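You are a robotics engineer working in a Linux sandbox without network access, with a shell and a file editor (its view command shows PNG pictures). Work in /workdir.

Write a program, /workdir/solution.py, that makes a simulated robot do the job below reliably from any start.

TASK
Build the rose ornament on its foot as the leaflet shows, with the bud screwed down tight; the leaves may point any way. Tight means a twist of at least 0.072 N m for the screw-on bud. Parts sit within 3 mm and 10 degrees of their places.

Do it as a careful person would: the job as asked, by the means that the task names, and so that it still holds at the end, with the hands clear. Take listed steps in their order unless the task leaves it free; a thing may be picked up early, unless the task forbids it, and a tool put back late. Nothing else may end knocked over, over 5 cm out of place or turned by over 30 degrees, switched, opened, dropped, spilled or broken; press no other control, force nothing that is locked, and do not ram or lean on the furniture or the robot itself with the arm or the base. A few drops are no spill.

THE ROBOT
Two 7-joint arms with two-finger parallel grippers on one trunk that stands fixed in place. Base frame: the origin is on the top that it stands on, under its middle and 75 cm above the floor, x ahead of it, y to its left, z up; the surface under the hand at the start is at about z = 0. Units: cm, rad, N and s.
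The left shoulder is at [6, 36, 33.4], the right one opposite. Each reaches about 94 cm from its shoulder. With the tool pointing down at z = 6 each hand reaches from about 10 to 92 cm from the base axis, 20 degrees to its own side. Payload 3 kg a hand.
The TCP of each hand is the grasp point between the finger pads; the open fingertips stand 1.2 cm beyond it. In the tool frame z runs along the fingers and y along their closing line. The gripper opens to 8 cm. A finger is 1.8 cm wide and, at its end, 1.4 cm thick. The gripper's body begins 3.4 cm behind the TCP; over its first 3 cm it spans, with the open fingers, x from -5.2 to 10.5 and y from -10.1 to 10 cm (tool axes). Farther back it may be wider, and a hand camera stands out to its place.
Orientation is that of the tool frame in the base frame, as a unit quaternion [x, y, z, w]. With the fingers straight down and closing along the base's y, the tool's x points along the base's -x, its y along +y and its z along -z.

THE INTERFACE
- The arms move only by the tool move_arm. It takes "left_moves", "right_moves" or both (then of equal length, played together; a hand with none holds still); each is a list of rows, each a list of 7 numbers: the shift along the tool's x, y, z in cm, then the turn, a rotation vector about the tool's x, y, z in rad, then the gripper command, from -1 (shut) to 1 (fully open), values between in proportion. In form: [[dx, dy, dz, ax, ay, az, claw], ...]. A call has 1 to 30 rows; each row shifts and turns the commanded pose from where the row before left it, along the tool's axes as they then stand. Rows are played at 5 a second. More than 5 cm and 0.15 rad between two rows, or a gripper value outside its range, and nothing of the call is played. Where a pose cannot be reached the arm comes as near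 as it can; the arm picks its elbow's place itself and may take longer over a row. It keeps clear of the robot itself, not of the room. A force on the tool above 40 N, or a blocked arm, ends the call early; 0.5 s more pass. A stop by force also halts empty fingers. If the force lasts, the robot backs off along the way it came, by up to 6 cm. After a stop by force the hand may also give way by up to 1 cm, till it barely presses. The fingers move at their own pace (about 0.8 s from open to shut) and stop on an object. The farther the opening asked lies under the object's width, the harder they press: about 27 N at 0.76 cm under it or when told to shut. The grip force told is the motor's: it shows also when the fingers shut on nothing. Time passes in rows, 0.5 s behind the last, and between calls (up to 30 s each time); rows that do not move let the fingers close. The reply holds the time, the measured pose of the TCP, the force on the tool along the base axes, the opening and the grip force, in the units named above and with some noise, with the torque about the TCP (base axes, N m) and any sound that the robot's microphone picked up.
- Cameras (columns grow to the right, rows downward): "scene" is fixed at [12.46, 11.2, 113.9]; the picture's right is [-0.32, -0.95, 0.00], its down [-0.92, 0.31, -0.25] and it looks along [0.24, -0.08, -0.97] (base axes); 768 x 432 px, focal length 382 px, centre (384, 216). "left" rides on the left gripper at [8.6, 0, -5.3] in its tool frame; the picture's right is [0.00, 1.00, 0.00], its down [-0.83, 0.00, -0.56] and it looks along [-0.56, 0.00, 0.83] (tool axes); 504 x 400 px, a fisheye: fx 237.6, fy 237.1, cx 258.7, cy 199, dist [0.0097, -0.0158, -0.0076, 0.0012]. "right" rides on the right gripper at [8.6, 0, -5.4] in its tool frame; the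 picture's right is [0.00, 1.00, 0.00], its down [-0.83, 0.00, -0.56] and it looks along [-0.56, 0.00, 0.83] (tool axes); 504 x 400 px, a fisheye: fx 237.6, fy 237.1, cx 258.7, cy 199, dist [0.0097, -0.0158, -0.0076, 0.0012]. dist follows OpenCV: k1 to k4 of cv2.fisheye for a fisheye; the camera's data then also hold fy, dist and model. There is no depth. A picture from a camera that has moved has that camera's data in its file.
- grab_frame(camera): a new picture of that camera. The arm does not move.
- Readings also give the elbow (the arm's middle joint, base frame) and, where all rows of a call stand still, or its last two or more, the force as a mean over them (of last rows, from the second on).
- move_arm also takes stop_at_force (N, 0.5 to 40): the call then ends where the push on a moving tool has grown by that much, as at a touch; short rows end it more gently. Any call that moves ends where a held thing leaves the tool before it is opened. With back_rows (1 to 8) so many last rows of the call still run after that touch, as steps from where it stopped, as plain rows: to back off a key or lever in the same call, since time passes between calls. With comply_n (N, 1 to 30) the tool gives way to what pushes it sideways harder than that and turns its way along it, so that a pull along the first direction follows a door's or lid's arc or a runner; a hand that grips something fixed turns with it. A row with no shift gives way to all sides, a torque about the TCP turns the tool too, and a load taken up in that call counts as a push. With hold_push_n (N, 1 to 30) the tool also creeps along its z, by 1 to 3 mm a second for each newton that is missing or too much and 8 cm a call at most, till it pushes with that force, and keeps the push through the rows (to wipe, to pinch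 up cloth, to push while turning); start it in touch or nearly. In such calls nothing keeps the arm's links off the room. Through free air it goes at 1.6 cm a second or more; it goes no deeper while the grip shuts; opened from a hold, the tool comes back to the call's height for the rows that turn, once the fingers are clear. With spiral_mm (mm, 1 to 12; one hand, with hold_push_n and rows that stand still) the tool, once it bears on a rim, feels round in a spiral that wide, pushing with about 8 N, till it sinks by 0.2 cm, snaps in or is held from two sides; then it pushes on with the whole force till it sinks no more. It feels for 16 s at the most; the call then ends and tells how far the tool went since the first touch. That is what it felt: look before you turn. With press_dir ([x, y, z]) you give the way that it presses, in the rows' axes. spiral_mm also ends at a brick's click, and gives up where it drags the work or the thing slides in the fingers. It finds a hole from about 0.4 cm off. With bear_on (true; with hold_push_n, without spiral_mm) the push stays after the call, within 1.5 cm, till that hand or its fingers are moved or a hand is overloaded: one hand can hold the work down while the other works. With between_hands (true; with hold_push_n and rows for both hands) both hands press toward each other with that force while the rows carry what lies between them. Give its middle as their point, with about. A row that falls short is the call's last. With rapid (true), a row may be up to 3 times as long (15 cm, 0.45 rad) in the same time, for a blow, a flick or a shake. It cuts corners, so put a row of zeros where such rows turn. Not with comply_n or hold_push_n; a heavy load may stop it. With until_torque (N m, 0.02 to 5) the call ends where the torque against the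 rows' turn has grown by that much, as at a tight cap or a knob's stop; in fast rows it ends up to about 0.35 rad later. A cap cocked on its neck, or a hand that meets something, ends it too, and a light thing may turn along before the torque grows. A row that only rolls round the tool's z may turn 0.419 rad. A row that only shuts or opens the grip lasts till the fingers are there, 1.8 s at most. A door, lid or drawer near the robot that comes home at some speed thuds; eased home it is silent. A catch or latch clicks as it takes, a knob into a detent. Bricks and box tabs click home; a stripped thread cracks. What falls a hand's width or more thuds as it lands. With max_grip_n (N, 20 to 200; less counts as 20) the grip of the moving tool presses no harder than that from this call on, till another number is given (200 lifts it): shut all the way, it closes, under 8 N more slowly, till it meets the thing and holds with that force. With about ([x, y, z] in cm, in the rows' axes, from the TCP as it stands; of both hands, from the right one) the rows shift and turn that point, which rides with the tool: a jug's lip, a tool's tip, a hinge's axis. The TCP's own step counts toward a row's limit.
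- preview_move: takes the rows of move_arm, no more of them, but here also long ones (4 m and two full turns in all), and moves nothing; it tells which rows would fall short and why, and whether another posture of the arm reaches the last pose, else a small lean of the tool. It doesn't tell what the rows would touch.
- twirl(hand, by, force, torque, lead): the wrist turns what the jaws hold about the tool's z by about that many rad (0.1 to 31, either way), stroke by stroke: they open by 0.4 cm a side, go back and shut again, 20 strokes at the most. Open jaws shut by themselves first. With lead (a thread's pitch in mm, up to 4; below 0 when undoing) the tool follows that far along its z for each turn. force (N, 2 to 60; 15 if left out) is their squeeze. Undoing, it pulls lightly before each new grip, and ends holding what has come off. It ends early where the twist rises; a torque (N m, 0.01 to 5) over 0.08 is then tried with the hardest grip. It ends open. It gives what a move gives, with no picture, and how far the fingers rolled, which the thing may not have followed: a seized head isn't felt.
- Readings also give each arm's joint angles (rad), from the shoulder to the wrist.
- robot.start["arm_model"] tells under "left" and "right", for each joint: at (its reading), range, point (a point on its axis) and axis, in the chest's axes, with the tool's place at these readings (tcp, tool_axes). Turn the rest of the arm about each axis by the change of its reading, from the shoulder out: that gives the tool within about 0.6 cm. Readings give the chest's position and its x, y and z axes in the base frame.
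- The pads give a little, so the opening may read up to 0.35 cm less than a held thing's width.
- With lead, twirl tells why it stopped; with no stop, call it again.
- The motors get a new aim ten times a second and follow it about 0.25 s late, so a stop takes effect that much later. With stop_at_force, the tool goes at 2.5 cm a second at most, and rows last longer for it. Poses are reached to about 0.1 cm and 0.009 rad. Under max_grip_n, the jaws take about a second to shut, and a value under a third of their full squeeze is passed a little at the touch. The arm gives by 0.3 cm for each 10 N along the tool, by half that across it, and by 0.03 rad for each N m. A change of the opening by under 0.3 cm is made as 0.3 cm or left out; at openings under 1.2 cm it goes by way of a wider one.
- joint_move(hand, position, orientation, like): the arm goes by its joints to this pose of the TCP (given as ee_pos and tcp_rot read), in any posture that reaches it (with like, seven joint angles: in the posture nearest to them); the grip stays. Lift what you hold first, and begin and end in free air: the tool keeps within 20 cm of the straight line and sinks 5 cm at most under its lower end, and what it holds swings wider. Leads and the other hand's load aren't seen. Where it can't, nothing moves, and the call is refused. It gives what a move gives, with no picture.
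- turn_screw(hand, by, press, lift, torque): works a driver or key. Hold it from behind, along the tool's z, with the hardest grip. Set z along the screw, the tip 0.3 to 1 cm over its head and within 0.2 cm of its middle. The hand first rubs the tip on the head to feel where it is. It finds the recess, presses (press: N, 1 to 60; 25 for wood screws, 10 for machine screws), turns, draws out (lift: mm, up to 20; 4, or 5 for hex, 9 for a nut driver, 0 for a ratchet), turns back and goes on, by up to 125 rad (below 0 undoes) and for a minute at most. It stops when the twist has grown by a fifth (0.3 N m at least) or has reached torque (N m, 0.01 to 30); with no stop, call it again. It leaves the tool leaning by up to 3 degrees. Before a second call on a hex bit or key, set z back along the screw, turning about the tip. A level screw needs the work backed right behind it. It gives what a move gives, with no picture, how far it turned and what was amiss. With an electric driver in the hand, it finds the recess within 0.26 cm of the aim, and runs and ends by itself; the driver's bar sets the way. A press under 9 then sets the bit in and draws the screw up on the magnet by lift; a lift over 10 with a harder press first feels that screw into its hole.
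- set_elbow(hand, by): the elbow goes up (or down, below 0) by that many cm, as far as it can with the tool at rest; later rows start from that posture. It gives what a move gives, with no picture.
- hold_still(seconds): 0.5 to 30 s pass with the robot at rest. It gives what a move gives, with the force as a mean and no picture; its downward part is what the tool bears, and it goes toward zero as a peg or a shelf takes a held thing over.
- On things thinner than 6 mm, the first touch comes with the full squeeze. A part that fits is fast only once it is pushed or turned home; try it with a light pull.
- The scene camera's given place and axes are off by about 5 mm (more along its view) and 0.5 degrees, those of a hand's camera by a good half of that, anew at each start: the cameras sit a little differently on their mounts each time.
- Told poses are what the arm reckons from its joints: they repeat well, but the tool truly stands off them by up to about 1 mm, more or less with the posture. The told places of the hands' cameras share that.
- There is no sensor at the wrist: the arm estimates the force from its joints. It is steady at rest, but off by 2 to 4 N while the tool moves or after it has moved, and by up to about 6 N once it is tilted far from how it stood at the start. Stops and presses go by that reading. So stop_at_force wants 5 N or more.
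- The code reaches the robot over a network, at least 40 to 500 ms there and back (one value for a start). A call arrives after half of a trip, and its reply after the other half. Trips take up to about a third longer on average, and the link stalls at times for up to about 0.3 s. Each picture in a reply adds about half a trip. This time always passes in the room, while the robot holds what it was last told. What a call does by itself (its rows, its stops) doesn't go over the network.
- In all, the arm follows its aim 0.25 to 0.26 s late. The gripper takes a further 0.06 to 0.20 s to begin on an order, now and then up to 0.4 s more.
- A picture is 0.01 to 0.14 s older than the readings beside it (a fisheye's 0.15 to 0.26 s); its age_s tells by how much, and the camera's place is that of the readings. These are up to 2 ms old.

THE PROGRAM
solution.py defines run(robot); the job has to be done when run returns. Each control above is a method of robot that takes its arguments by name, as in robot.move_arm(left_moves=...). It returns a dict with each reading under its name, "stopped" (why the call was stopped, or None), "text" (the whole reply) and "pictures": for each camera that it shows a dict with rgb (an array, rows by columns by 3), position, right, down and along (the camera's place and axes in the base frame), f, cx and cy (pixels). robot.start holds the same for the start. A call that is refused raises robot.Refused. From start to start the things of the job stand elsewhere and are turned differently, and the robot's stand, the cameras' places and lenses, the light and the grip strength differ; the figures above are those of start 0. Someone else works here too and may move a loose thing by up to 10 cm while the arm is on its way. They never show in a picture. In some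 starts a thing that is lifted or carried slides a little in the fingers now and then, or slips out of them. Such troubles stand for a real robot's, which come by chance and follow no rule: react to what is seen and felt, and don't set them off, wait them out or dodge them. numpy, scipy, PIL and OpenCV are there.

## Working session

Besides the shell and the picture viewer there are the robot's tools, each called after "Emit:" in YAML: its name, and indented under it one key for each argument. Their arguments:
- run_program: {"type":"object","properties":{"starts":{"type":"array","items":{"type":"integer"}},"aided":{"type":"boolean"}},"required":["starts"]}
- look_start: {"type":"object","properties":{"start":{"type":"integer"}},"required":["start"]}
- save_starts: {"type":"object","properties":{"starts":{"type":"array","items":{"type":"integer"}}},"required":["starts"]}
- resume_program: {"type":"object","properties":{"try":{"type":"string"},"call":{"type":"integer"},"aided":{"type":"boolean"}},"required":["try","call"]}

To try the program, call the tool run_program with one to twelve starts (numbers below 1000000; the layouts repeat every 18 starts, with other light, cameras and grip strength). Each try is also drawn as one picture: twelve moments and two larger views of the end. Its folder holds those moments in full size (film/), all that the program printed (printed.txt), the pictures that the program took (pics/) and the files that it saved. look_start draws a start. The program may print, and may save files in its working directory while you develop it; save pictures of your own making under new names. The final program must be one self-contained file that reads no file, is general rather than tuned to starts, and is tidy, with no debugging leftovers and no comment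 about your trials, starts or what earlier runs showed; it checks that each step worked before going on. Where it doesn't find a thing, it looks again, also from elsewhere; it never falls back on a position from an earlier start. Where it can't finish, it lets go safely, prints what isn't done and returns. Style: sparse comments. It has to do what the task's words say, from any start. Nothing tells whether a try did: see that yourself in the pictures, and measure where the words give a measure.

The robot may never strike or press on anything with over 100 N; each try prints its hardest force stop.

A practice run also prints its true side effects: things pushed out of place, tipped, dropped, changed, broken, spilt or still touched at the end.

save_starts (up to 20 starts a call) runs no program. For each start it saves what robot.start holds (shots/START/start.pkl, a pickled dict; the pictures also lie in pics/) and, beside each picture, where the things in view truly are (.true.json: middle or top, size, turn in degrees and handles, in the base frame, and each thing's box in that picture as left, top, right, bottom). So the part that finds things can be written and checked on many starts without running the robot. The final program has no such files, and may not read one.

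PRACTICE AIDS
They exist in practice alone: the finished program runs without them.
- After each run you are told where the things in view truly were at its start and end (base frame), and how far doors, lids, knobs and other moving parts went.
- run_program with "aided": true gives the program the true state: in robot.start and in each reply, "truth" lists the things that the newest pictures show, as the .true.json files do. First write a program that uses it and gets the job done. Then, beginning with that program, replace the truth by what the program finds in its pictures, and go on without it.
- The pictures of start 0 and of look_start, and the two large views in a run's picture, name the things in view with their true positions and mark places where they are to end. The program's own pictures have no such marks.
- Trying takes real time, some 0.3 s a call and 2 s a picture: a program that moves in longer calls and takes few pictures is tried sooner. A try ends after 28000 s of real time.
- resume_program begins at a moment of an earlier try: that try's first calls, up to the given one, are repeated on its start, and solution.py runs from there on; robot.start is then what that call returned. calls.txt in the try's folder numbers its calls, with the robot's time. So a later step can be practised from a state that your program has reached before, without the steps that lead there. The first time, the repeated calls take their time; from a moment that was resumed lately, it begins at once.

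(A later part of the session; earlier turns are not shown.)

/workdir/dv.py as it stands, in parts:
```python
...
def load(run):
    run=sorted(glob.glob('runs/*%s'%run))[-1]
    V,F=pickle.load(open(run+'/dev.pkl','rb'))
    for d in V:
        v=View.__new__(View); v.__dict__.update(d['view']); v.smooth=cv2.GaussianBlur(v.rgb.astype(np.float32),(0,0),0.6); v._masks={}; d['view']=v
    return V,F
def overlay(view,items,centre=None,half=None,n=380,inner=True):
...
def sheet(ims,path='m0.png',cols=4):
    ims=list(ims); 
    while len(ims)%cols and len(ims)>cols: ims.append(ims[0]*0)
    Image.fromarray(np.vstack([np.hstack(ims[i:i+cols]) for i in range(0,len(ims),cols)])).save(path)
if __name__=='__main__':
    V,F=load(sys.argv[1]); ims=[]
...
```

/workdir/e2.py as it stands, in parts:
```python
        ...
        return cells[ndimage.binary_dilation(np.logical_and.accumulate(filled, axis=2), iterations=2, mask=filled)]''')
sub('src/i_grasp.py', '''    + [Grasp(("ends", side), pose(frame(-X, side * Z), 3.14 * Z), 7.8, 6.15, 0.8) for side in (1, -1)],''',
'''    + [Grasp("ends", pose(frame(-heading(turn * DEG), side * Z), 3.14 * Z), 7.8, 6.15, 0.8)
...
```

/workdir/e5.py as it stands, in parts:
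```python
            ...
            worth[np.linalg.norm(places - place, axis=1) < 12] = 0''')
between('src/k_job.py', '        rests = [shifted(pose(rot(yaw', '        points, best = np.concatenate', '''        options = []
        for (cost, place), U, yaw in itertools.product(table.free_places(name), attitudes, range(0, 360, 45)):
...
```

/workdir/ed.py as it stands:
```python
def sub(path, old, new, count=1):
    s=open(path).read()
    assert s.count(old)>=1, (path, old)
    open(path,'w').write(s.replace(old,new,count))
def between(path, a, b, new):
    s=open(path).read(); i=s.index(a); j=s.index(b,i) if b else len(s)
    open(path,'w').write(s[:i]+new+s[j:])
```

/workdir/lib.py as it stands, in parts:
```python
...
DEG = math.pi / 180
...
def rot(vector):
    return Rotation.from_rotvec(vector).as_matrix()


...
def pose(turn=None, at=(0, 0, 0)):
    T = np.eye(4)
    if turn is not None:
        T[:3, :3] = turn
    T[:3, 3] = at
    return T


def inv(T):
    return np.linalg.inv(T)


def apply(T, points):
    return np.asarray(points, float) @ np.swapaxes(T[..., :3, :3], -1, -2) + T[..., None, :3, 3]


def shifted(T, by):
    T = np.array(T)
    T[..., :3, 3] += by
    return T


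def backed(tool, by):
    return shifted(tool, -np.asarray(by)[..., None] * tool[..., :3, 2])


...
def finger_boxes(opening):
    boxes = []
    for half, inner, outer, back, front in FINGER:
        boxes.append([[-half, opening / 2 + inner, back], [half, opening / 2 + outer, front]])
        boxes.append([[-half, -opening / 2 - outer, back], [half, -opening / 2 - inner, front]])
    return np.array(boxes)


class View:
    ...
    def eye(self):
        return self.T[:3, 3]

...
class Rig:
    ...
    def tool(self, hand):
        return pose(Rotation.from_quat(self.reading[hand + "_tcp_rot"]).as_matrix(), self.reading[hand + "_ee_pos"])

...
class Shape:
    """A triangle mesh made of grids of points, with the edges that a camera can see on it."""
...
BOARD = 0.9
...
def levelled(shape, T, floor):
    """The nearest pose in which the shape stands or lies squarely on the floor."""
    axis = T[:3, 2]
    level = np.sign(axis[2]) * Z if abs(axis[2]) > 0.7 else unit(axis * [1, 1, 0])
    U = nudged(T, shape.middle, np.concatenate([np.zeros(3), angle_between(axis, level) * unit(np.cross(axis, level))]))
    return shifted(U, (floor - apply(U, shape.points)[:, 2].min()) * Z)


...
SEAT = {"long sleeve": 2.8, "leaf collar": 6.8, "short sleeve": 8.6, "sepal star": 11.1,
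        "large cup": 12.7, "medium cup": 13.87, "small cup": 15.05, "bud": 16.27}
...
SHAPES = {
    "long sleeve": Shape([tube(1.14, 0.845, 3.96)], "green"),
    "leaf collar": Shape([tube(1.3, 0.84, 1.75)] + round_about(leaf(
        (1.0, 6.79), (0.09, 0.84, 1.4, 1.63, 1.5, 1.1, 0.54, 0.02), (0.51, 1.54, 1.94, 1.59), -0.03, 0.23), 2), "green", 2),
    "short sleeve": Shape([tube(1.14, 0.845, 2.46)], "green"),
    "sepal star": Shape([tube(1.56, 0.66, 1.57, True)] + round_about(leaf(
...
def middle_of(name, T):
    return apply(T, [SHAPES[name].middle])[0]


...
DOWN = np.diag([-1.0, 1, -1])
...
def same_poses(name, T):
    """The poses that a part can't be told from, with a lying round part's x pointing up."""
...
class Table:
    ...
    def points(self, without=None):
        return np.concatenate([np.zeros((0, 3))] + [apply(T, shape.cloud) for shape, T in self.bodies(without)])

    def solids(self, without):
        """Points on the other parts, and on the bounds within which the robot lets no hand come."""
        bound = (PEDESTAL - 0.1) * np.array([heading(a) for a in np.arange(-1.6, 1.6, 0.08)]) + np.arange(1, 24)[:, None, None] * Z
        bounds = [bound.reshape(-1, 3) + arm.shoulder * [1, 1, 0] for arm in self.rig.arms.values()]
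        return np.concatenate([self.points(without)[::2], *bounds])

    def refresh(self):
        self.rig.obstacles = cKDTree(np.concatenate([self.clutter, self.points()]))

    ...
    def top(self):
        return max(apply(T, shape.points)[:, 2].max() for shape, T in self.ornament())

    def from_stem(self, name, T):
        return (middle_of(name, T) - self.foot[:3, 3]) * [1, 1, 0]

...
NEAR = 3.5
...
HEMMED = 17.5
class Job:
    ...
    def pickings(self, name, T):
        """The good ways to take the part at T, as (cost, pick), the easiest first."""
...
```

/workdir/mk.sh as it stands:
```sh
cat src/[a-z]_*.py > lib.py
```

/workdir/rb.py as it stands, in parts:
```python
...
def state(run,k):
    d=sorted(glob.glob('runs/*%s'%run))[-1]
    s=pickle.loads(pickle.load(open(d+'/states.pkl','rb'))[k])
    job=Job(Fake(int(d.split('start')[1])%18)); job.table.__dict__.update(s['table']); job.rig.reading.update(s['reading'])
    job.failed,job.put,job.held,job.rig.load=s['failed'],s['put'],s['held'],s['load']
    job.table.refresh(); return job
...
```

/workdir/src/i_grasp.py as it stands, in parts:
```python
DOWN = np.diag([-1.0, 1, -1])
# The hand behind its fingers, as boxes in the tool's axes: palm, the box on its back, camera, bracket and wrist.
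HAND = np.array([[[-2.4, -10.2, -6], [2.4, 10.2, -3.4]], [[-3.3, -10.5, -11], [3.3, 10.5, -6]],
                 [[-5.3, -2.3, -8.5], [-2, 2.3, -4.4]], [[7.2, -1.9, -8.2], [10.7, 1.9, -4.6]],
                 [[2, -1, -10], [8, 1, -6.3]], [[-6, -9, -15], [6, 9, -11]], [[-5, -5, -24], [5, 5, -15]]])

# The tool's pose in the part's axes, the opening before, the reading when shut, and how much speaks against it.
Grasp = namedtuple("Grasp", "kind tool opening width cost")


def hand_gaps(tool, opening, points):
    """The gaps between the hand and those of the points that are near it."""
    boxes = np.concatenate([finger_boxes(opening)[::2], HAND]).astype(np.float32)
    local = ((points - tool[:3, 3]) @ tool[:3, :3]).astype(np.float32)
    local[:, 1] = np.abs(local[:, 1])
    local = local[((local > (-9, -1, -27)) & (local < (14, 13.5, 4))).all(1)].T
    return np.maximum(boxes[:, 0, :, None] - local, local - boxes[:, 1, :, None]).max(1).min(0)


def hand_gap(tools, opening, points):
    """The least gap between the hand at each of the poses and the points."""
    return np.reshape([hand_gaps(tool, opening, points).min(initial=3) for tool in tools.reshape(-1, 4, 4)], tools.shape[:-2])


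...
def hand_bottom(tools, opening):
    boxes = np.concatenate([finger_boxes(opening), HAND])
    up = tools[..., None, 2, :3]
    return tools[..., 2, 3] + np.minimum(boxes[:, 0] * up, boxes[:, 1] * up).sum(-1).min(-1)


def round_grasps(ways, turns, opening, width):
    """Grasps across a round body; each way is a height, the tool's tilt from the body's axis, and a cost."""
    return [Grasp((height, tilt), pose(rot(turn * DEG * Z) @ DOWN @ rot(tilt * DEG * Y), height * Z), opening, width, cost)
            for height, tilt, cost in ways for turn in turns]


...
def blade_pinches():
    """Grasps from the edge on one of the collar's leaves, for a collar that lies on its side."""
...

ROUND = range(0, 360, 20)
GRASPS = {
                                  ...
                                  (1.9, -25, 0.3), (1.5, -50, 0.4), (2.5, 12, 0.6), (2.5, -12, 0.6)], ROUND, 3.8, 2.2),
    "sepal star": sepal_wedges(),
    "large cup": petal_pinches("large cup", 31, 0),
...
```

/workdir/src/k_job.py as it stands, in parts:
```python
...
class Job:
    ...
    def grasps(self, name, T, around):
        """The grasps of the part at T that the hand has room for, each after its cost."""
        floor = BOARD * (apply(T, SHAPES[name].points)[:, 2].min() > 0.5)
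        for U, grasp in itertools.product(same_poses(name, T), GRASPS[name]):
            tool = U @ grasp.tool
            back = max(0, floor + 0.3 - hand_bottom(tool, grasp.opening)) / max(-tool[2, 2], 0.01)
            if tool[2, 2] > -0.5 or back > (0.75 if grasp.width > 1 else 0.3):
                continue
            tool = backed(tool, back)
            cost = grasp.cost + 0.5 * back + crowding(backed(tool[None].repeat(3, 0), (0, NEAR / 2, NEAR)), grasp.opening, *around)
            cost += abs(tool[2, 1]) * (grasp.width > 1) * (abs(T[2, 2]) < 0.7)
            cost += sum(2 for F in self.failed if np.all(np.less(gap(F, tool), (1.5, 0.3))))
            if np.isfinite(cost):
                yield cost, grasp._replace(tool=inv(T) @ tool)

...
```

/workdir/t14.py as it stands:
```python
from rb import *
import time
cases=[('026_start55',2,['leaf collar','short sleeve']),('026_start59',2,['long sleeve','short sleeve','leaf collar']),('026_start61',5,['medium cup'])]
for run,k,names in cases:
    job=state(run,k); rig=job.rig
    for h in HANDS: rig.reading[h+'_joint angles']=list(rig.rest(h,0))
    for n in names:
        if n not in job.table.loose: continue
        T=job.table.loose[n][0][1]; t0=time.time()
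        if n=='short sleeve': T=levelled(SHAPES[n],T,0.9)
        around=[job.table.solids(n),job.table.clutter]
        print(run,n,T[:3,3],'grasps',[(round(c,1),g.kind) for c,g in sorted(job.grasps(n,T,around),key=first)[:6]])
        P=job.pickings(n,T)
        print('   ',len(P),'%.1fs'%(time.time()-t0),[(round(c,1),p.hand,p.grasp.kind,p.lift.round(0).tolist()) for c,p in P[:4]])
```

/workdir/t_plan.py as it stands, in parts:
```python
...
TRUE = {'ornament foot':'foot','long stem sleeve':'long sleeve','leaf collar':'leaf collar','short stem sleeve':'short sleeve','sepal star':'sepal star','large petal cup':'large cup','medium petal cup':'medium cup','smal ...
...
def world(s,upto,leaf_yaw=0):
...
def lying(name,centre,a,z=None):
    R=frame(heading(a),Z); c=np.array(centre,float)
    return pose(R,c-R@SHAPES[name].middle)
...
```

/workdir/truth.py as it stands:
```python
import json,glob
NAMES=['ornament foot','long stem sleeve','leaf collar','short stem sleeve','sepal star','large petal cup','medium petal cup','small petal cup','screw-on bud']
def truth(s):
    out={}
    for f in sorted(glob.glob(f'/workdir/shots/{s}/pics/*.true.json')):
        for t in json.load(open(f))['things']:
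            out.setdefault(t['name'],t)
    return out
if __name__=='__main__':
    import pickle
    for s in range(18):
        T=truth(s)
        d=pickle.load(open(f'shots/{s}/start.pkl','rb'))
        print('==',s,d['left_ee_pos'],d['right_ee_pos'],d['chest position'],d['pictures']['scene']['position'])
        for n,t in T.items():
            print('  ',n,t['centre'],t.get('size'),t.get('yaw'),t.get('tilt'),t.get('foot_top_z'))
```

```bash
cd /workdir && cat > t18.py <<'E'
from t_plan import *
from scipy.optimize import least_squares
B=[b for b in pickle.load(open('bound.pkl','rb')) if 'meet' in b[1]]
line=np.array([[6,-36,z] for z in np.arange(0,30,0.25)])
Lc=np.array([apply(inv(b[2]),line) for b in B]); Lc[...,1]=np.abs(Lc[...,1])
def dist(lo,hi):
    o=np.maximum(np.array(lo)-Lc,Lc-np.array(hi)); return np.linalg.norm(np.maximum(o,0),axis=-1).min(1)
def parts(p):
    a,b,c1,c2,r, a2,b2,d1,d2,r2, cx,cy,cz1,cz2,cr, bx,by,bz, R=p
    fing=np.min([dist(*bx_) for bx_ in finger_boxes(8)[::2]],0)
    return np.array([fing,dist([-a,-b,-c2],[a,b,-c1])-r,dist([-a2,-b2,-d2],[a2,b2,-d1])-r2,dist([7,-cy,-cz2],[cx,cy,-cz1])-cr,dist([-bx,-by,-8.5],[0,by,-bz]),dist([0,0,-24],[0,0,-13])-4.5])-R
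p0=np.array([0.8,9,4.7,6,1.2, 1.5,8,7,10,1.5, 9.7,0.9,5.6,7.2,1, 5.2,2.3,4.4,10.4])
f=lambda p: np.concatenate([parts(p).min(0),0.3*(p-p0)])
s=least_squares(f,p0,loss='cauchy',f_scale=0.25); print(s.x)
P=parts(s.x); k=P.argmin(0); e=P.min(0)
for i in range(6):
    if (k==i).any(): print(i,(k==i).sum(),np.percentile(e[k==i],[2,10,50,90,98]))
E
python3 t18.py
```

```text
[ 0.89  9.16  4.9   6.01  1.09  0.9   8.31  7.06 11.39  1.45 10.33  0.71  7.1   7.35  0.74  5.39  1.67  4.54 10.4 ]
0 155 [-0.99 -0.74  0.01  0.2   0.35]
1 121 [-0.66 -0.29  0.02  0.17  0.33]
2 21 [-0.48 -0.32  0.02  0.82  1.92]
3 73 [-2.28 -0.63 -0.01  0.25  0.73]
4 50 [-0.28 -0.18  0.01  0.37  0.78]
5 8 [-3.32 -2.01 -0.45  0.24  0.26]
```

```bash
cd /workdir && python3 - <<'E'
from ed import *
between('src/i_grasp.py','# The hand behind its fingers','# The tool\'s pose in','''# The hand behind its fingers, as boxes in the tool's axes: palm, the box on its back, camera, bracket and wrist.
HAND = np.array([[[-2.1, -10.3, -7], [2.1, 10.3, -3.6]], [[-3.1, -10.2, -12], [3.1, 10.2, -6]],
                 [[-5.4, -2, -8.5], [-2, 2, -4.5]], [[7.2, -1.9, -8.4], [11.1, 1.9, -4.8]],
                 [[2, -1, -10], [8, 1, -6.3]], [[-6, -9, -16], [6, 9, -11]], [[-5, -5, -26], [5, 5, -13]]])
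ROUNDING = np.array([0, 0, 0, 0, 1.1, 2, 0.2, 1, 0.5, 2, 4])

''')
between('src/i_grasp.py','def hand_gaps(','def hand_gap(','''def hand_gaps(tool, opening, points):
    """The gaps between the hand and those of the points that are near it."""
    low, high = np.concatenate([finger_boxes(opening)[::2], HAND]).transpose(1, 0, 2)[..., None].astype(np.float32)
    local = ((points - tool[:3, 3]) @ tool[:3, :3]).astype(np.float32)
    local[:, 1] = np.abs(local[:, 1])
    local = local[((local > (-9, -1, -27)) & (local < (14, 13.5, 4))).all(1)].T
    outside = np.maximum(np.maximum(low - local, local - high) + ROUNDING[:, None, None], 0)
    return (np.sqrt((outside ** 2).sum(1)) - ROUNDING[:, None]).min(0)


''')
sub('src/i_grasp.py','ROUNDING = np.array([0, 0, 0, 0, 1.1, 2, 0.2, 1, 0.5, 2, 4])','ROUNDING = np.array([0.1, 0.1, 0.1, 0.1, 1.1, 2, 0.2, 1, 0.5, 2, 4], np.float32)')
E
./mk.sh; python3 - <<'E'
from t_plan import *
c=SHAPES['leaf collar'].points; sh=SHAPES['leaf collar']; P=np.concatenate([sh.cloud,sh.points]); P=P[np.hypot(P[:,0],P[:,1])>1.34]
for tilt in (0,25,45,60,-25,-35):
  for h in (1.5,1.75,2.0,2.2):
    out=''
    for turn in (0,10,20,25,30,35,40):
        g=round_grasps([(h,tilt,0)],[turn],4,2.45)[0]
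        out+=' %5.2f/%5.2f'%tuple(min(hand_gap(backed(g.tool,b),o,P) for b in (0,1,2)) for o in (2.6,4.0))
    print('%3d %.2f bottom %.2f'%(tilt,h,hand_bottom(g.tool,4)),out)
E
```

```text
  0 1.50 bottom 0.30   1.01/ 1.53  0.73/ 1.18  0.45/ 0.81  0.31/ 0.63  0.17/ 0.44  0.04/ 0.25 -0.10/ 0.06
  0 1.75 bottom 0.55   1.01/ 1.53  0.73/ 1.18  0.45/ 0.81  0.31/ 0.63  0.17/ 0.44  0.05/ 0.25 -0.08/ 0.06
  0 2.00 bottom 0.80   1.01/ 1.53  0.74/ 1.18  0.46/ 0.81  0.32/ 0.63  0.19/ 0.44  0.08/ 0.25 -0.04/ 0.06
  0 2.20 bottom 1.00   1.05/ 1.53  0.78/ 1.18  0.52/ 0.83  0.40/ 0.65  0.27/ 0.45  0.12/ 0.27 -0.02/ 0.09
 25 1.50 bottom 0.03   0.75/ 1.30  0.43/ 0.92  0.13/ 0.51 -0.01/ 0.31 -0.10/ 0.12 -0.10/-0.07 -0.10/-0.10
 25 1.75 bottom 0.28   0.75/ 1.30  0.43/ 0.92  0.14/ 0.50  0.02/ 0.29 -0.07/ 0.08 -0.10/-0.08 -0.10/-0.10
 25 2.00 bottom 0.53   0.80/ 1.32  0.51/ 0.96  0.28/ 0.56  0.22/ 0.38  0.16/ 0.23  0.05/ 0.08 -0.08/-0.09
 25 2.20 bottom 0.73   0.88/ 1.35  0.63/ 1.03  0.45/ 0.67  0.40/ 0.52  0.31/ 0.31  0.09/ 0.09  0.03/-0.08
 45 1.50 bottom 0.02  -0.20/-0.20 -0.20/-0.20  0.07/ 0.07  0.04/ 0.24 -0.05/ 0.08 -0.10/-0.06 -0.10/-0.10
 45 1.75 bottom 0.27  -0.19/-0.19 -0.12/-0.12  0.23/ 0.23  0.22/ 0.37  0.12/ 0.16 -0.04/-0.04 -0.09/-0.10
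 45 2.00 bottom 0.52  -0.01/-0.01  0.06/ 0.06  0.41/ 0.41  0.40/ 0.46  0.29/ 0.29  0.13/ 0.13  0.04/-0.04
 45 2.20 bottom 0.72   0.13/ 0.13  0.20/ 0.20  0.54/ 0.54  0.54/ 0.59  0.43/ 0.43  0.27/ 0.27  0.14/ 0.11
 60 1.50 bottom -0.93  -0.20/-0.20 -0.20/-0.20 -0.20/-0.20 -0.20/-0.20 -0.10/-0.10 -0.10/-0.10 -0.10/-0.10
 60 1.75 bottom -0.68  -0.20/-0.20 -0.20/-0.20 -0.20/-0.20 -0.17/-0.17 -0.00/ 0.01 -0.10/-0.10 -0.10/-0.10
 60 2.00 bottom -0.43  -0.20/-0.20 -0.20/-0.20 -0.20/-0.20 -0.11/-0.11  0.13/ 0.13  0.12/ 0.12 -0.02/-0.02
 60 2.20 bottom -0.23  -0.20/-0.20 -0.20/-0.20 -0.20/-0.20 -0.09/-0.09  0.23/ 0.23  0.26/ 0.30  0.12/ 0.14
-25 1.50 bottom 0.03   0.75/ 1.30  0.43/ 0.92  0.13/ 0.51  0.01/ 0.31 -0.09/ 0.12 -0.10/-0.07 -0.10/-0.10
-25 1.75 bottom 0.28   0.75/ 1.30  0.43/ 0.92  0.14/ 0.51  0.02/ 0.31 -0.07/ 0.11 -0.10/-0.05 -0.10/-0.10
-25 2.00 bottom 0.53   0.80/ 1.32  0.51/ 0.93  0.28/ 0.52  0.22/ 0.31  0.11/ 0.11 -0.02/-0.02 -0.10/-0.10
-25 2.20 bottom 0.73   0.88/ 1.35  0.63/ 0.97  0.45/ 0.58  0.36/ 0.40  0.25/ 0.25  0.09/ 0.09 -0.02/-0.08
-35 1.50 bottom -0.93   0.68/ 1.25  0.35/ 0.85  0.04/ 0.43 -0.08/ 0.23 -0.10/ 0.05 -0.10/-0.10 -0.10/-0.10
-35 1.75 bottom -0.68   0.72/ 1.26  0.42/ 0.86  0.20/ 0.44  0.13/ 0.22  0.01/ 0.02 -0.10/-0.10 -0.10/-0.10
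-35 2.00 bottom -0.43   0.83/ 1.30  0.58/ 0.91  0.40/ 0.51  0.30/ 0.34  0.20/ 0.20  0.01/ 0.01 -0.08/-0.10
-35 2.20 bottom -0.23   0.94/ 1.36  0.74/ 0.98  0.56/ 0.63  0.47/ 0.48  0.31/ 0.31  0.17/ 0.17  0.09/ 0.03
```

```bash
cd /workdir && python3 - <<'E'
from ed import *
between('src/i_grasp.py','ROUND = range','    "sepal star": sepal_wedges','''ROUND = range(0, 360, 15)
GRASPS = {
    "long sleeve": round_grasps([(3.1, 0, 0.3), (3.4, 12, 0.5), (3.0, 25, 0.2), (3.0, 38, 0.1), (2.9, 50, 0), (3.3, 60, 0.2),
                                 (2.6, 70, 0), (2.4, 90, 0), (3.4, -12, 0.6), (3.0, -25, 0.4), (3.4, -36, 0.5),
                                 (2.6, -50, 0.4)], ROUND, 3.8, 2.2),
    "leaf collar": round_grasps([(1.5, 0, 0.1), (1.6, 25, 0.1), (2.1, 42, 0.6), (1.6, -25, 0.3)], (0, 180), 4.0, 2.45)
    + round_grasps([(1.6, 0, 0.3), (1.9, 25, 0.5), (2.0, 45, 0.6), (1.9, -25, 0.6)], (-15, 15, 165, 195), 4.0, 2.45)
    + round_grasps([(1.8, 0, 0.9), (2.1, 25, 1), (2.0, 45, 1), (2.1, -25, 1)], (-28, 28, 152, 208), 3.8, 2.45)
    + blade_pinches(),
    "short sleeve": round_grasps([(2.0, 0, 0.1), (2.5, 12, 0.6), (1.9, 25, 0.1), (2.0, 38, 0.1), (1.9, 50, 0.1), (2.4, 58, 0.5),
                                  (1.5, 70, 0), (1.3, 90, 0), (2.5, -12, 0.6), (1.9, -25, 0.3), (2.3, -34, 0.5),
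                                  (1.5, -50, 0.4)], ROUND, 3.8, 2.2),
''')
sub('src/k_job.py','tool[2, 2] > -0.5 or','tool[2, 2] > -0.45 or')
E
./mk.sh; python3 t14.py | sed 's/np.float64//g'
```

```text
026_start55 leaf collar [ 21.02 -31.78   0.9 ] grasps [((2.2), (2.0, 45))]
    2 0.6s [((3.8), 'right', (2.0, 45), [9.0, 2.0, 10.0]), ((3.8), 'left', (2.0, 45), [9.0, 2.0, 10.0])]
026_start55 short sleeve [ 18.82 -43.44   0.9 ] grasps []
    0 1.7s []
026_start59 long sleeve [18.05 38.89  0.9 ] grasps []
    0 1.0s []
026_start59 short sleeve [ 21.22 -32.96   0.9 ] grasps [((0.5), (1.9, -25)), ((0.8), (1.9, -25)), ((1.1), (2.3, -34)), ((1.3), (2.3, -34)), ((1.6), (2.5, -12)), ((1.7), (2.5, -12))]
    4 2.0s [((2.1), 'left', (2.3, -34), [4.0, 8.0, 10.0]), ((2.3), 'left', (2.3, -34), [4.0, 8.0, 10.0]), ((3.2), 'left', (2.0, 38), [4.0, 8.0, 10.0]), ((3.7), 'left', (2.3, -34), [9.0, 2.0, 10.0])]
026_start59 leaf collar [ 17.83 -22.1    0.9 ] grasps [((0.3), (1.6, 25)), ((0.4), (1.6, -25)), ((0.6), (2.0, 45)), ((0.6), (1.9, -25)), ((0.7), (2.1, 42)), ((0.9), (1.9, 25))]
    19 1.1s [((1.1), 'left', (1.6, 25), [9.0, -0.0, 10.0]), ((1.2), 'right', (2.0, 45), [0.0, 0.0, 10.0]), ((1.3), 'left', (1.6, -25), [9.0, -0.0, 10.0]), ((1.5), 'left', (1.9, -25), [9.0, -0.0, 10.0])]
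026_start61 medium cup [ 23.99 -37.77   0.9 ] grasps [((0.0), (1, 0)), ((0.0), (-1, 0)), ((1.0), (1, -18)), ((1.0), (-1, 18)), ((1.0), (-1, -18)), ((2.5), (1, -18))]
    4 1.0s [((0.9), 'left', (1, 0), [6.0, 6.0, 10.0]), ((1.2), 'left', (-1, 0), [0.0, 0.0, 10.0]), ((1.9), 'left', (1, -18), [6.0, 6.0, 10.0]), ((2.7), 'left', (-1, 18), [6.0, 6.0, 10.0])]
```

```bash
cd /workdir && cat > t19.py <<'E'
from rb import *
def detail(job,name,T,n=8):
    t=job.table; floor=BOARD*(apply(T,SHAPES[name].points)[:,2].min()>0.5)
    S=t.solids(name); P=t.points(without=name)[::2]; Bd=S[len(P):]; R=[]
    for U,g in itertools.product(same_poses(name,T),GRASPS[name]):
        tool=U@g.tool; back=max(0,floor+0.3-hand_bottom(tool,g.opening))/max(-tool[2,2],0.01)
        if tool[2,2]>-0.45 or back>0.75: continue
        tool=backed(tool,back); way=backed(tool[None].repeat(3,0),(0,NEAR/2,NEAR))
        b=hand_gap(way,g.opening,Bd).min(); p=hand_gap(way,g.opening,P).min()
        c=max(np.maximum(0,0.5-hand_gaps(w,g.opening,t.clutter)).sum() for w in way)
        R.append((min(b,p,0.3)-c/300,b,p,c,*g.kind,back,math.degrees(math.atan2(tool[1,0],tool[0,0]))))
    R.sort(reverse=True); print(name,T[:3,3],'score bound parts clutter h tilt back xdir'); print(np.array(R[:n]))
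if __name__=='__main__':
    job=state('026_start59',2); detail(job,'long sleeve',job.table.loose['long sleeve'][0][1])
    job=state('026_start55',2); del job.table.loose['leaf collar']; detail(job,'short sleeve',levelled(SHAPES['short sleeve'],job.table.loose['short sleeve'][0][1],0.9))
E
python3 t19.py
```

```text
long sleeve [18.05 38.89  0.9 ] score bound parts clutter h tilt back xdir
[[  -0.04   -0.04    1.79    0.      3.4   -36.      0.     35.93]
 [  -0.15   -0.1     1.37   14.41    3.4   -36.      0.     50.93]
 [  -0.16   -0.16   -0.12    0.      3.3    60.      0.    140.93]
 [  -0.2    -0.1    -0.2     0.      3.3    60.      0.    155.93]
 [  -0.2    -0.2     0.17    0.      3.    -25.      0.     -9.07]
 [  -0.2     0.     -0.2     0.2     3.3    60.      0.    170.93]
 [  -0.2    -0.2     1.9     0.25    3.    -25.      0.     35.93]
 [  -0.23    0.64   -0.2     8.      3.3    60.      0.   -174.07]]
short sleeve [ 18.82 -43.44   0.9 ] score bound parts clutter h tilt back xdir
[[  -1.04   -0.27    0.97  229.79    1.9    50.      0.   -150.  ]
 [  -1.07    0.27   -0.39  202.33    2.4    58.      0.18 -150.  ]
 [  -1.07   -0.01    3.    318.41    2.5   -12.      0.    -45.  ]
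 [  -1.26   -1.1    -0.13   48.64    2.4    58.      0.18 -135.  ]
 [  -1.32    0.23    3.    463.55    2.5   -12.      0.    -30.  ]
 [  -1.32   -1.1     0.8    66.69    1.9    50.      0.   -135.  ]
 [  -1.38   -0.5     3.    264.55    2.5    12.      0.    135.  ]
 [  -1.45    1.28    1.09  523.85    1.9    50.      0.   -165.  ]]
```

```bash
cd /workdir && cat > t20.py <<'E'
from rb import *
sp=lambda x,e: np.sign(x)*np.abs(x)**e
def lamp(eh,ev,z0):
    u,v=np.meshgrid(np.linspace(0,2*np.pi,81),np.linspace(0,np.pi/2,14))
    P=np.stack([24.9+9.85*sp(np.cos(u),eh)*sp(np.cos(v),ev),-56.4+10.5*sp(np.sin(u),eh)*sp(np.cos(v),ev),z0+(9.8-z0)*sp(np.sin(v),ev)],-1)
    return np.concatenate([P[:1]*[1,1,0],P])
if __name__=='__main__':
    V,F=load('026_start55'); c=np.array([22,-51,5.]); sh=Shape([lamp(*map(float,sys.argv[1:4]))],'white')
    ims=[overlay(V[i]['view'],[(sh,np.eye(4))],c,14,n=440,inner=False) for i in (49,61,17,88,15,16)]
    sheet(ims,cols=3)
E
python3 t20.py 0.38 0.55 0
```

```text
(no output)
```

View /workdir/m0.png

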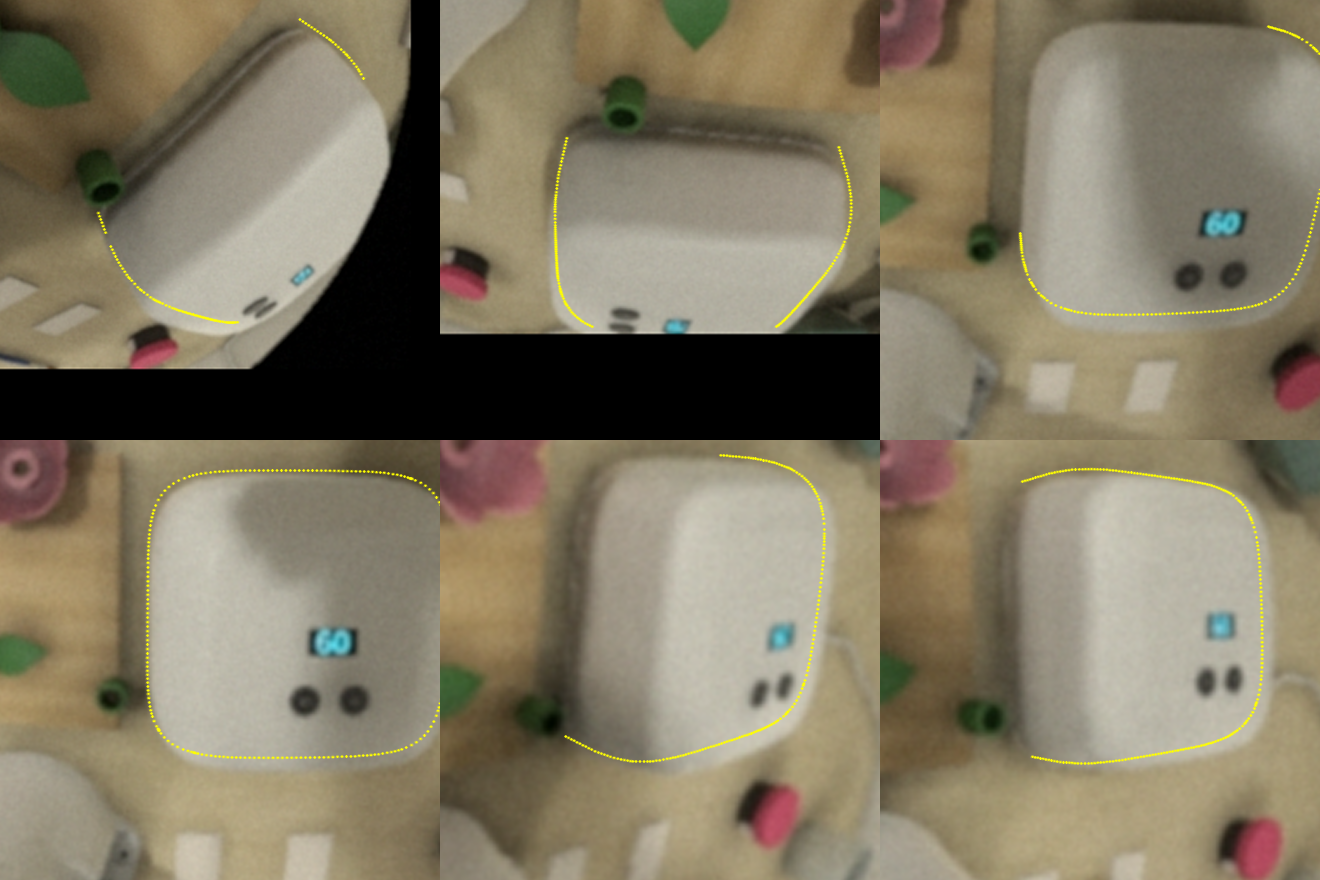

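```bash
cd /workdir && cat > t21.py <<'E'
from rb import *
from t_plan import *
from multiprocessing import Pool
ref=state('026_start55',2).table.clutter
ref=ref[(ref[:,1]<-44)|(ref[:,0]>43)]
def poses(T):
    out={}
    for n,t in T.items():
        if n not in TRUE or TRUE[n]=='foot': continue
        name=TRUE[n]; sh=SHAPES[name]; c=np.array(t['centre'],float)
        if t['tilt']<8: out[name]=pose(rot((t['yaw']+18*(sh.fold==5))*DEG*Z),[c[0],c[1],t['foot_top_z'][0]])
        elif t['tilt']>75 and sh.fold==0: out[name]=lying(name,c,(t['yaw']-90)*DEG)
        else: out[name]=pose(rot((t['yaw']+18*(sh.fold==5))*DEG*Z),[c[0],c[1],0.9]); t['odd']=1
    return out
def one(s):
    job,T=world(s,'long sleeve'); t=job.table; t.clutter=ref
    t.loose={n:[(0,P)] for n,P in poses(T).items()}; t.refresh(); out='%d lamp %s:'%(s,T.get('nail lamp',{}).get('centre'))
    names=list(SEAT)
    if np.linalg.norm(t.from_stem('bud',t.loose['bud'][0][1]))<HEMMED: names=['bud']+names[:-1]
    for n in names:
        if n not in t.loose: out+=' %s unseen'%n; continue
        P=job.pickings(n,t.loose[n][0][1])
        if not P or P[0][0]>3: out+=' | %s %s'%(n,'%.1f(%d)'%(P[0][0],len(P)) if P else 'NONE')
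        del t.loose[n]; t.refresh()
    return out
if __name__=='__main__':
    with Pool(2) as P:
        for r in P.imap(one,range(18)): print(r)
E
time python3 t21.py
```

```text
0 lamp None:
1 lamp [24.9, -56.4, 5.0]: | leaf collar 4.0(2) | short sleeve NONE
2 lamp None:
3 lamp None:
4 lamp None:
5 lamp None: | long sleeve NONE
6 lamp None: | leaf collar 3.8(4)
7 lamp None: | long sleeve NONE
8 lamp None:
9 lamp None:
10 lamp None: sepal star unseen | bud NONE
11 lamp None:
12 lamp None:
13 lamp None: | short sleeve 11.3(4) sepal star unseen
14 lamp None:
15 lamp None: | short sleeve 12.3(1) | bud 5.4(5)
16 lamp None:
17 lamp None: | long sleeve 3.8(3) | bud 10.1(1)
real	1m22.568s
user	2m38.332s
sys	0m0.261s
```

```bash
cd /workdir && python3 - <<'E'
from PIL import Image
import numpy as np
ims=[]
for s in (10,13,15,17,7,5):
    im=Image.open(f'shots/{s}/pics/000_scene.png').convert('RGB'); ims.append(np.array(im.resize((640,360))))
Image.fromarray(np.vstack([np.hstack(ims[i:i+2]) for i in (0,2,4)])).save('m0.png')
E
```

```text
(no output)
```

View /workdir/m0.png

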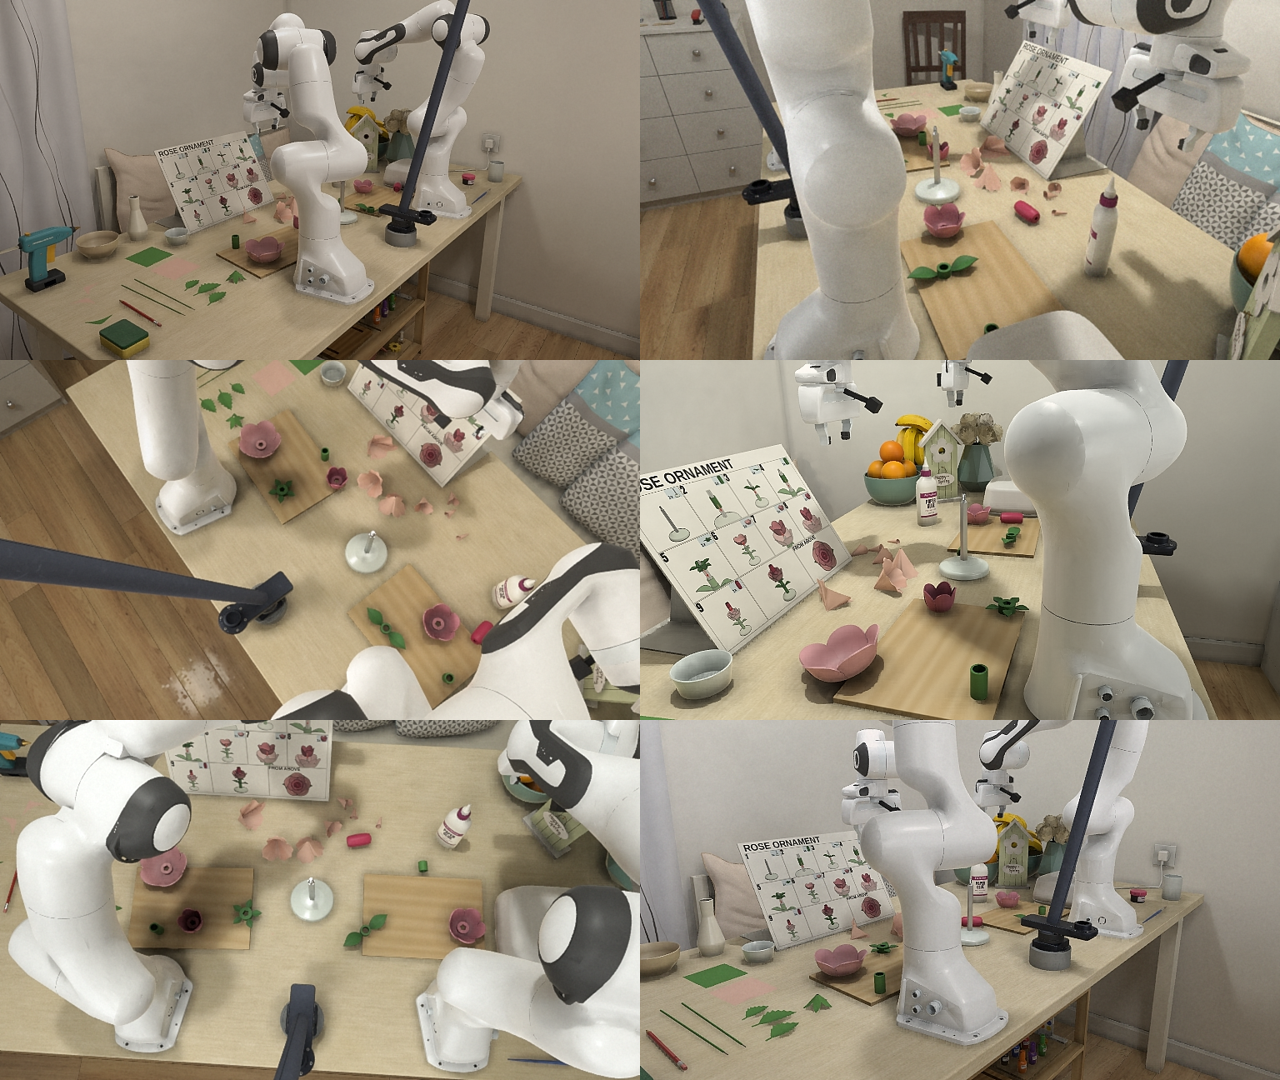

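```bash
cd /workdir && cat > t22.py <<'E'
from rb import *
from t20 import lamp
from t21 import ref,poses,world
L=Shape([lamp(0.33,0.4,0)],'white').cloud; L=L[L[:,1]>-56]
rng=np.random.default_rng(0)
for s,name in ((1,'short sleeve'),(10,'bud'),(13,'short sleeve'),(5,'long sleeve')):
    job,Tr=world(s,'long sleeve'); t=job.table; t.clutter=ref
    Ps=poses(Tr); t.loose={n:[(0,P)] for n,P in Ps.items() if list(SEAT).index(n)>=list(SEAT).index(name)}
    T=Ps[name]; top=middle_of(name,T); top[2]=apply(T,SHAPES[name].points)[:,2].max()
    S=t.solids(name); S=S[np.linalg.norm(S-top,axis=1)<32]; C=ref[np.linalg.norm(ref-top,axis=1)<32]; R=[]
    for turn,roll,tilt in itertools.product(range(0,360,10),(-15,0,15,30,45,55),(-30,-15,0,15,30,45)):
        tool=pose(rot(turn*DEG*Z)@DOWN@rot(-roll*DEG*X)@rot(tilt*DEG*Y),top)@pose(None,(0,-4.7,-1.2))
        up=tool[2,:3]; tool=shifted(tool,(0.9*abs(up[0])+0.7*abs(up[1]))*Z)
        fl=hand_bottom(tool,8)-0.9
        if fl<0.2: continue
        b=hand_gap(tool,8,S)
        if b<0.2: continue
        l=hand_gap(tool,8,L); c=np.maximum(0,0.5-hand_gaps(tool,8,C)).sum()
        R.append((min(b,l),b,l,c,fl,turn,roll,tilt,tool[2,1]))
    R.sort(reverse=True); print(s,name,top,len(R)); print(np.array(R[:6])); print(np.array(sorted(R,key=lambda r:r[3])[:3]))
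E
time python3 t22.py
```

```text
1 short sleeve [ 18.9  -43.3    3.36] 69
[[ -0.1    1.5   -0.1  364.72   2.45  20.   -15.    30.    -0.26]
 [ -0.1    0.61  -0.1  123.7    2.45  40.   -15.    45.    -0.26]
 [ -0.1    0.51  -0.1  249.47   2.45  30.   -15.    30.    -0.26]
 [ -0.2    0.71  -0.2  495.5    2.45  10.   -15.    30.    -0.26]
 [ -0.29   1.75  -0.29 237.98   2.45  30.   -15.    45.    -0.26]
 [ -0.68   2.67  -0.68 390.63   2.45  20.   -15.    45.    -0.26]]
[[ -0.1    0.61  -0.1  123.7    2.45  40.   -15.    45.    -0.26]
 [ -1.1    0.71  -1.1  136.95   2.46 160.     0.   -15.     0.  ]
 [ -1.1    0.42  -1.1  147.31   2.46  50.     0.    45.     0.  ]]
10 bud [ 23.9  -42.4    4.11] 313
[[  3.     3.     3.     0.     0.77  90.    15.    45.     0.26]
 [  2.84   3.     2.84   8.3    0.77  90.    15.    30.     0.26]
 [  2.79   3.     2.79   2.47   0.77 100.    15.    30.     0.26]
 [  2.6    3.     2.6   12.5    0.77 110.    15.    15.     0.26]
 [  2.56   2.81   2.56   1.58   0.77 120.    15.    15.     0.26]
 [  2.52   3.     2.52   0.     0.77 200.    15.   -30.     0.26]]
[[  3.     3.     3.     0.     0.77  90.    15.    45.     0.26]
 [  2.52   3.     2.52   0.     0.77 200.    15.   -30.     0.26]
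 [  2.41   2.41   2.97   0.     0.77 100.    15.    45.     0.26]]
13 short sleeve [ 22.6  -42.9    3.36] 166
[[ 1.14  1.14  1.97 50.5   2.46 90.    0.   15.    0.  ]
 [ 1.04  1.65  1.04  0.    2.46 80.    0.   45.    0.  ]
 [ 0.87  1.65  0.87 14.43  2.46 80.    0.   30.    0.  ]
 [ 0.82  0.82  2.29  4.41  2.46 90.    0.   30.    0.  ]
 [ 0.79  0.79  2.46  0.    2.46 90.    0.   45.    0.  ]
 [ 0.75  1.71  0.75 56.88  2.46 80.    0.   15.    0.  ]]
[[  1.04   1.65   1.04   0.     2.46  80.     0.    45.     0.  ]
 [  0.79   0.79   2.46   0.     2.46  90.     0.    45.     0.  ]
 [ -0.06   1.24  -0.06   2.25   2.45  70.   -15.    45.    -0.26]]
5 long sleeve [18.1  38.9   4.86] 30
[[  1.27   1.27   3.     0.     1.51 190.    15.   -30.     0.26]
 [  1.19   1.19   3.     0.     3.96 160.     0.   -30.     0.  ]
 [  1.13   1.13   3.     0.     3.95 160.   -15.   -30.    -0.26]
 [  1.1    1.1    3.     0.     1.51 150.    15.   -30.     0.26]
 [  1.03   1.03   3.     0.     3.95 170.   -15.   -30.    -0.26]
 [  0.99   0.99   3.     0.     3.96 190.     0.   -30.     0.  ]]
[[  1.27   1.27   3.     0.     1.51 190.    15.   -30.     0.26]
 [  1.19   1.19   3.     0.     3.96 160.     0.   -30.     0.  ]
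 [  1.13   1.13   3.     0.     3.95 160.   -15.   -30.    -0.26]]
real	0m3.505s
user	0m3.571s
sys	0m0.074s
```

```bash
cd /workdir && sed -i 's/(-15,0,15,30,45,55),(-30/(-55,-45,-30,-15,0,15),(-30/' t22.py && python3 t22.py
```

```text
1 short sleeve [ 18.9  -43.3    3.36] 153
[[  0.78   0.78   0.83   7.18   1.2  290.   -55.     0.    -0.82]
 [ -0.1    1.5   -0.1  364.72   2.45  20.   -15.    30.    -0.26]
 [ -0.1    0.61  -0.1  123.7    2.45  40.   -15.    45.    -0.26]
 [ -0.1    0.51  -0.1  249.47   2.45  30.   -15.    30.    -0.26]
 [ -0.15   1.56  -0.15  36.58   0.93 300.   -55.    15.    -0.82]
 [ -0.2    1.39  -0.2  503.43   0.8  330.   -45.    45.    -0.71]]
[[  0.78   0.78   0.83   7.18   1.2  290.   -55.     0.    -0.82]
 [ -0.15   1.56  -0.15  36.58   0.93 300.   -55.    15.    -0.82]
 [ -0.2    0.9   -0.2   61.48   0.49 320.   -55.    30.    -0.82]]
10 bud [ 23.9  -42.4    4.11] 613
[[  3.     3.     3.     0.     0.77  90.    15.    45.     0.26]
 [  2.84   3.     2.84   8.3    0.77  90.    15.    30.     0.26]
 [  2.79   3.     2.79   2.47   0.77 100.    15.    30.     0.26]
 [  2.79   3.     2.79   0.     1.68 290.   -55.   -15.    -0.82]
 [  2.77   3.     2.77   0.     1.68 280.   -55.   -15.    -0.82]
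 [  2.73   3.     2.73   1.45   0.66  10.   -55.    45.    -0.82]]
[[  3.     3.     3.     0.     0.77  90.    15.    45.     0.26]
 [  2.79   3.     2.79   0.     1.68 290.   -55.   -15.    -0.82]
 [  2.77   3.     2.77   0.     1.68 280.   -55.   -15.    -0.82]]
13 short sleeve [ 22.6  -42.9    3.36] 414
[[  2.22   2.31   2.22   0.     0.93 280.   -55.   -15.    -0.82]
 [  2.14   2.14   2.24   0.     0.93 290.   -55.   -15.    -0.82]
 [  1.88   2.01   1.88   0.13   0.93 270.   -55.   -15.    -0.82]
 [  1.66   2.82   1.66   0.14   1.2  300.   -55.     0.    -0.82]
 [  1.62   1.62   2.17   0.     0.49 260.   -55.   -30.    -0.82]
 [  1.47   1.6    1.47   0.     0.49 250.   -55.   -30.    -0.82]]
[[  2.22   2.31   2.22   0.     0.93 280.   -55.   -15.    -0.82]
 [  2.14   2.14   2.24   0.     0.93 290.   -55.   -15.    -0.82]
 [  1.62   1.62   2.17   0.     0.49 260.   -55.   -30.    -0.82]]
5 long sleeve [18.1  38.9   4.86] 48
[[  1.38   1.38   3.     0.     1.41  10.   -55.    45.    -0.82]
 [  1.38   1.38   3.     0.     1.41   0.   -55.    45.    -0.82]
 [  1.27   1.27   3.     0.     1.51 190.    15.   -30.     0.26]
 [  1.19   1.19   3.     0.     3.96 160.     0.   -30.     0.  ]
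 [  1.15   1.15   3.     0.     2.3    0.   -45.    45.    -0.71]
 [  1.13   1.13   3.     0.     3.95 160.   -15.   -30.    -0.26]]
[[  1.38   1.38   3.     0.     1.41  10.   -55.    45.    -0.82]
 [  1.38   1.38   3.     0.     1.41   0.   -55.    45.    -0.82]
 [  1.27   1.27   3.     0.     1.51 190.    15.   -30.     0.26]]
```

```bash
cd /workdir && cat > t23.py <<'E'
from rb import *
from t21 import ref,poses,world
rng=np.random.default_rng(0)
for s,name in ((5,'long sleeve'),(7,'long sleeve'),(17,'long sleeve'),(17,'bud'),(10,'bud'),(15,'short sleeve'),(13,'short sleeve')):
    job,Tr=world(s,'long sleeve'); t=job.table; t.clutter=ref
    Ps=poses(Tr); t.loose={n:[(0,P)] for n,P in Ps.items() if list(SEAT).index(n)>=list(SEAT).index(name)}
    T=Ps[name]; c=T[:3,3]
    if name=='bud': T=same_poses(name,T)[0]
    S=t.solids(name); S=S[np.linalg.norm(S-c,axis=1)<32]; C=ref[np.linalg.norm(ref-c,axis=1)<32]
    H=SHAPES[name].points[:,2].max(); w=3.2 if name=='bud' else 2.3
    for mode in ('plain','offset','roll'):
      R=[]
      for i in range(5000):
        turn=rng.uniform(0,360); tilt=rng.uniform(-50,65); h=H-rng.uniform(0,0.8); ox=rng.uniform(-.3,.3)
        if name=='bud': turn=rng.uniform(-25,25); tilt=rng.uniform(30,150); h=rng.uniform(1.5,4.7)
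        oy=rng.choice([-1,1])*(4-w/2-0.5) if mode=='offset' else 0; op=8 if oy else w+1.2
        roll=rng.uniform(-25,25) if mode=='roll' else 0; op+=abs(roll)/25
        tool=T@pose(rot(turn*DEG*Z)@rot(roll*DEG*X)@DOWN@rot(tilt*DEG*Y),h*Z)@pose(None,(ox,oy,-0.3))
        if hand_bottom(tool,op)<1.2: continue
        b=hand_gap(tool,op,S)
        if b<0.1: continue
        cc=np.maximum(0,0.5-hand_gaps(tool,op,C)).sum()
        R.append((b-math.sqrt(cc)/3,b,cc,turn,tilt,roll,h,oy))
      R.sort(reverse=True); print(s,name,mode,len(R),*np.array(R[:2]).round(1))
E
time python3 t23.py
```

```text
5 long sleeve plain 30 [  0.6   0.6   0.  278.9 -40.    0.    3.9   0. ] [ 0.6  0.6  0.  93.5 59.   0.   3.7  0. ]
5 long sleeve offset 32 [  1.    1.    0.  269.8 -37.9   0.    3.3  -2.4] [  0.9   0.9   0.  272.3 -39.    0.    3.4  -2.4]
5 long sleeve roll 13 [ 0.6  0.6  0.  96.1 58.7 -8.2  3.6  0. ] [  0.5   0.5   0.   96.1  60.7 -11.6   3.6   0. ]
7 long sleeve plain 130 [  0.7   0.7   0.  347.7  57.4   0.    3.9   0. ] [  0.7   0.7   0.  356.8  56.2   0.    3.5   0. ]
7 long sleeve offset 76 [  0.9   0.9   0.  174.1 -39.4   0.    3.6  -2.4] [  0.9   0.9   0.  345.1  56.    0.    3.5   2.4]
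7 long sleeve roll 72 [  0.9   0.9   0.  322.3  51.9 -17.1   3.9   0. ] [  0.8   0.8   0.  308.7  40.4 -22.3   3.8   0. ]
17 long sleeve plain 230 [  1.7   1.7   0.   54.7 -38.3   0.    3.8   0. ] [  1.6   1.6   0.   60.9 -36.9   0.    3.6   0. ]
17 long sleeve offset 277 [  1.8   1.8   0.   62.4 -39.9   0.    4.   -2.4] [  1.8   1.8   0.   48.2 -36.8   0.    3.6  -2.4]
17 long sleeve roll 204 [  1.7   1.7   0.   58.9 -41.2  -1.5   3.9   0. ] [  1.6   1.6   0.  239.6  58.6 -16.8   3.9   0. ]
17 bud plain 0
17 bud offset 5 [ -13.7    0.2 1718.5    1.1  135.     0.     2.5    1.9] [ -14.6    0.5 2066.4   -0.1  136.1    0.     1.5    1.9]
17 bud roll 6 [ -3.2   0.1 100.4   3.3 111.2  22.    2.3   0. ] [ -3.6   0.6 161.7   3.5 114.6  24.5   2.5   0. ]
10 bud plain 96 [ -3.8   0.3 148.7  -4.9  85.    0.    3.1   0. ] [ -3.9   0.2 150.4  -4.2  84.4   0.    2.8   0. ]
10 bud offset 73 [-2.3  0.9 92.1 -2.7 88.1  0.   3.1 -1.9] [-2.5  0.4 72.1 -2.3 93.6  0.   3.1 -1.9]
10 bud roll 78 [ -4.    0.3 167.2  -3.8  82.3   2.    2.3   0. ] [ -4.1   0.9 228.4  -5.1  88.1  21.4   2.6   0. ]
15 short sleeve plain 939 [ 0.4  0.4  0.  37.2 36.3  0.   2.4  0. ] [ 0.2  0.3  0.  36.8 30.4  0.   1.9  0. ]
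15 short sleeve offset 996 [ 0.4  0.4  0.  25.5 32.1  0.   2.4  2.4] [  0.4   0.4   0.  232.3 -18.6   0.    2.2   2.4]
15 short sleeve roll 385 [ 0.5  0.5  0.  33.1 32.2 -8.9  2.4  0. ] [  0.5   0.9   1.3 281.9   3.7 -13.6   2.5   0. ]
13 short sleeve plain 1042 [ 0.3  2.9 62.1 72.  59.8  0.   2.4  0. ] [-0.1  1.9 35.7 77.6 54.8  0.   2.1  0. ]
13 short sleeve offset 1164 [ 0.2  3.  69.1 78.2 56.4  0.   2.3 -2.4] [ 0.2  2.3 41.5 83.8 54.5  0.   2.4 -2.4]
13 short sleeve roll 427 [-0.   2.9 80.1 71.4 54.9  3.4  2.2  0. ] [ -0.3   2.3  60.4  69.   47.1 -12.5   2.2   0. ]
real	1m3.319s
user	1m1.224s
sys	0m0.183s
```

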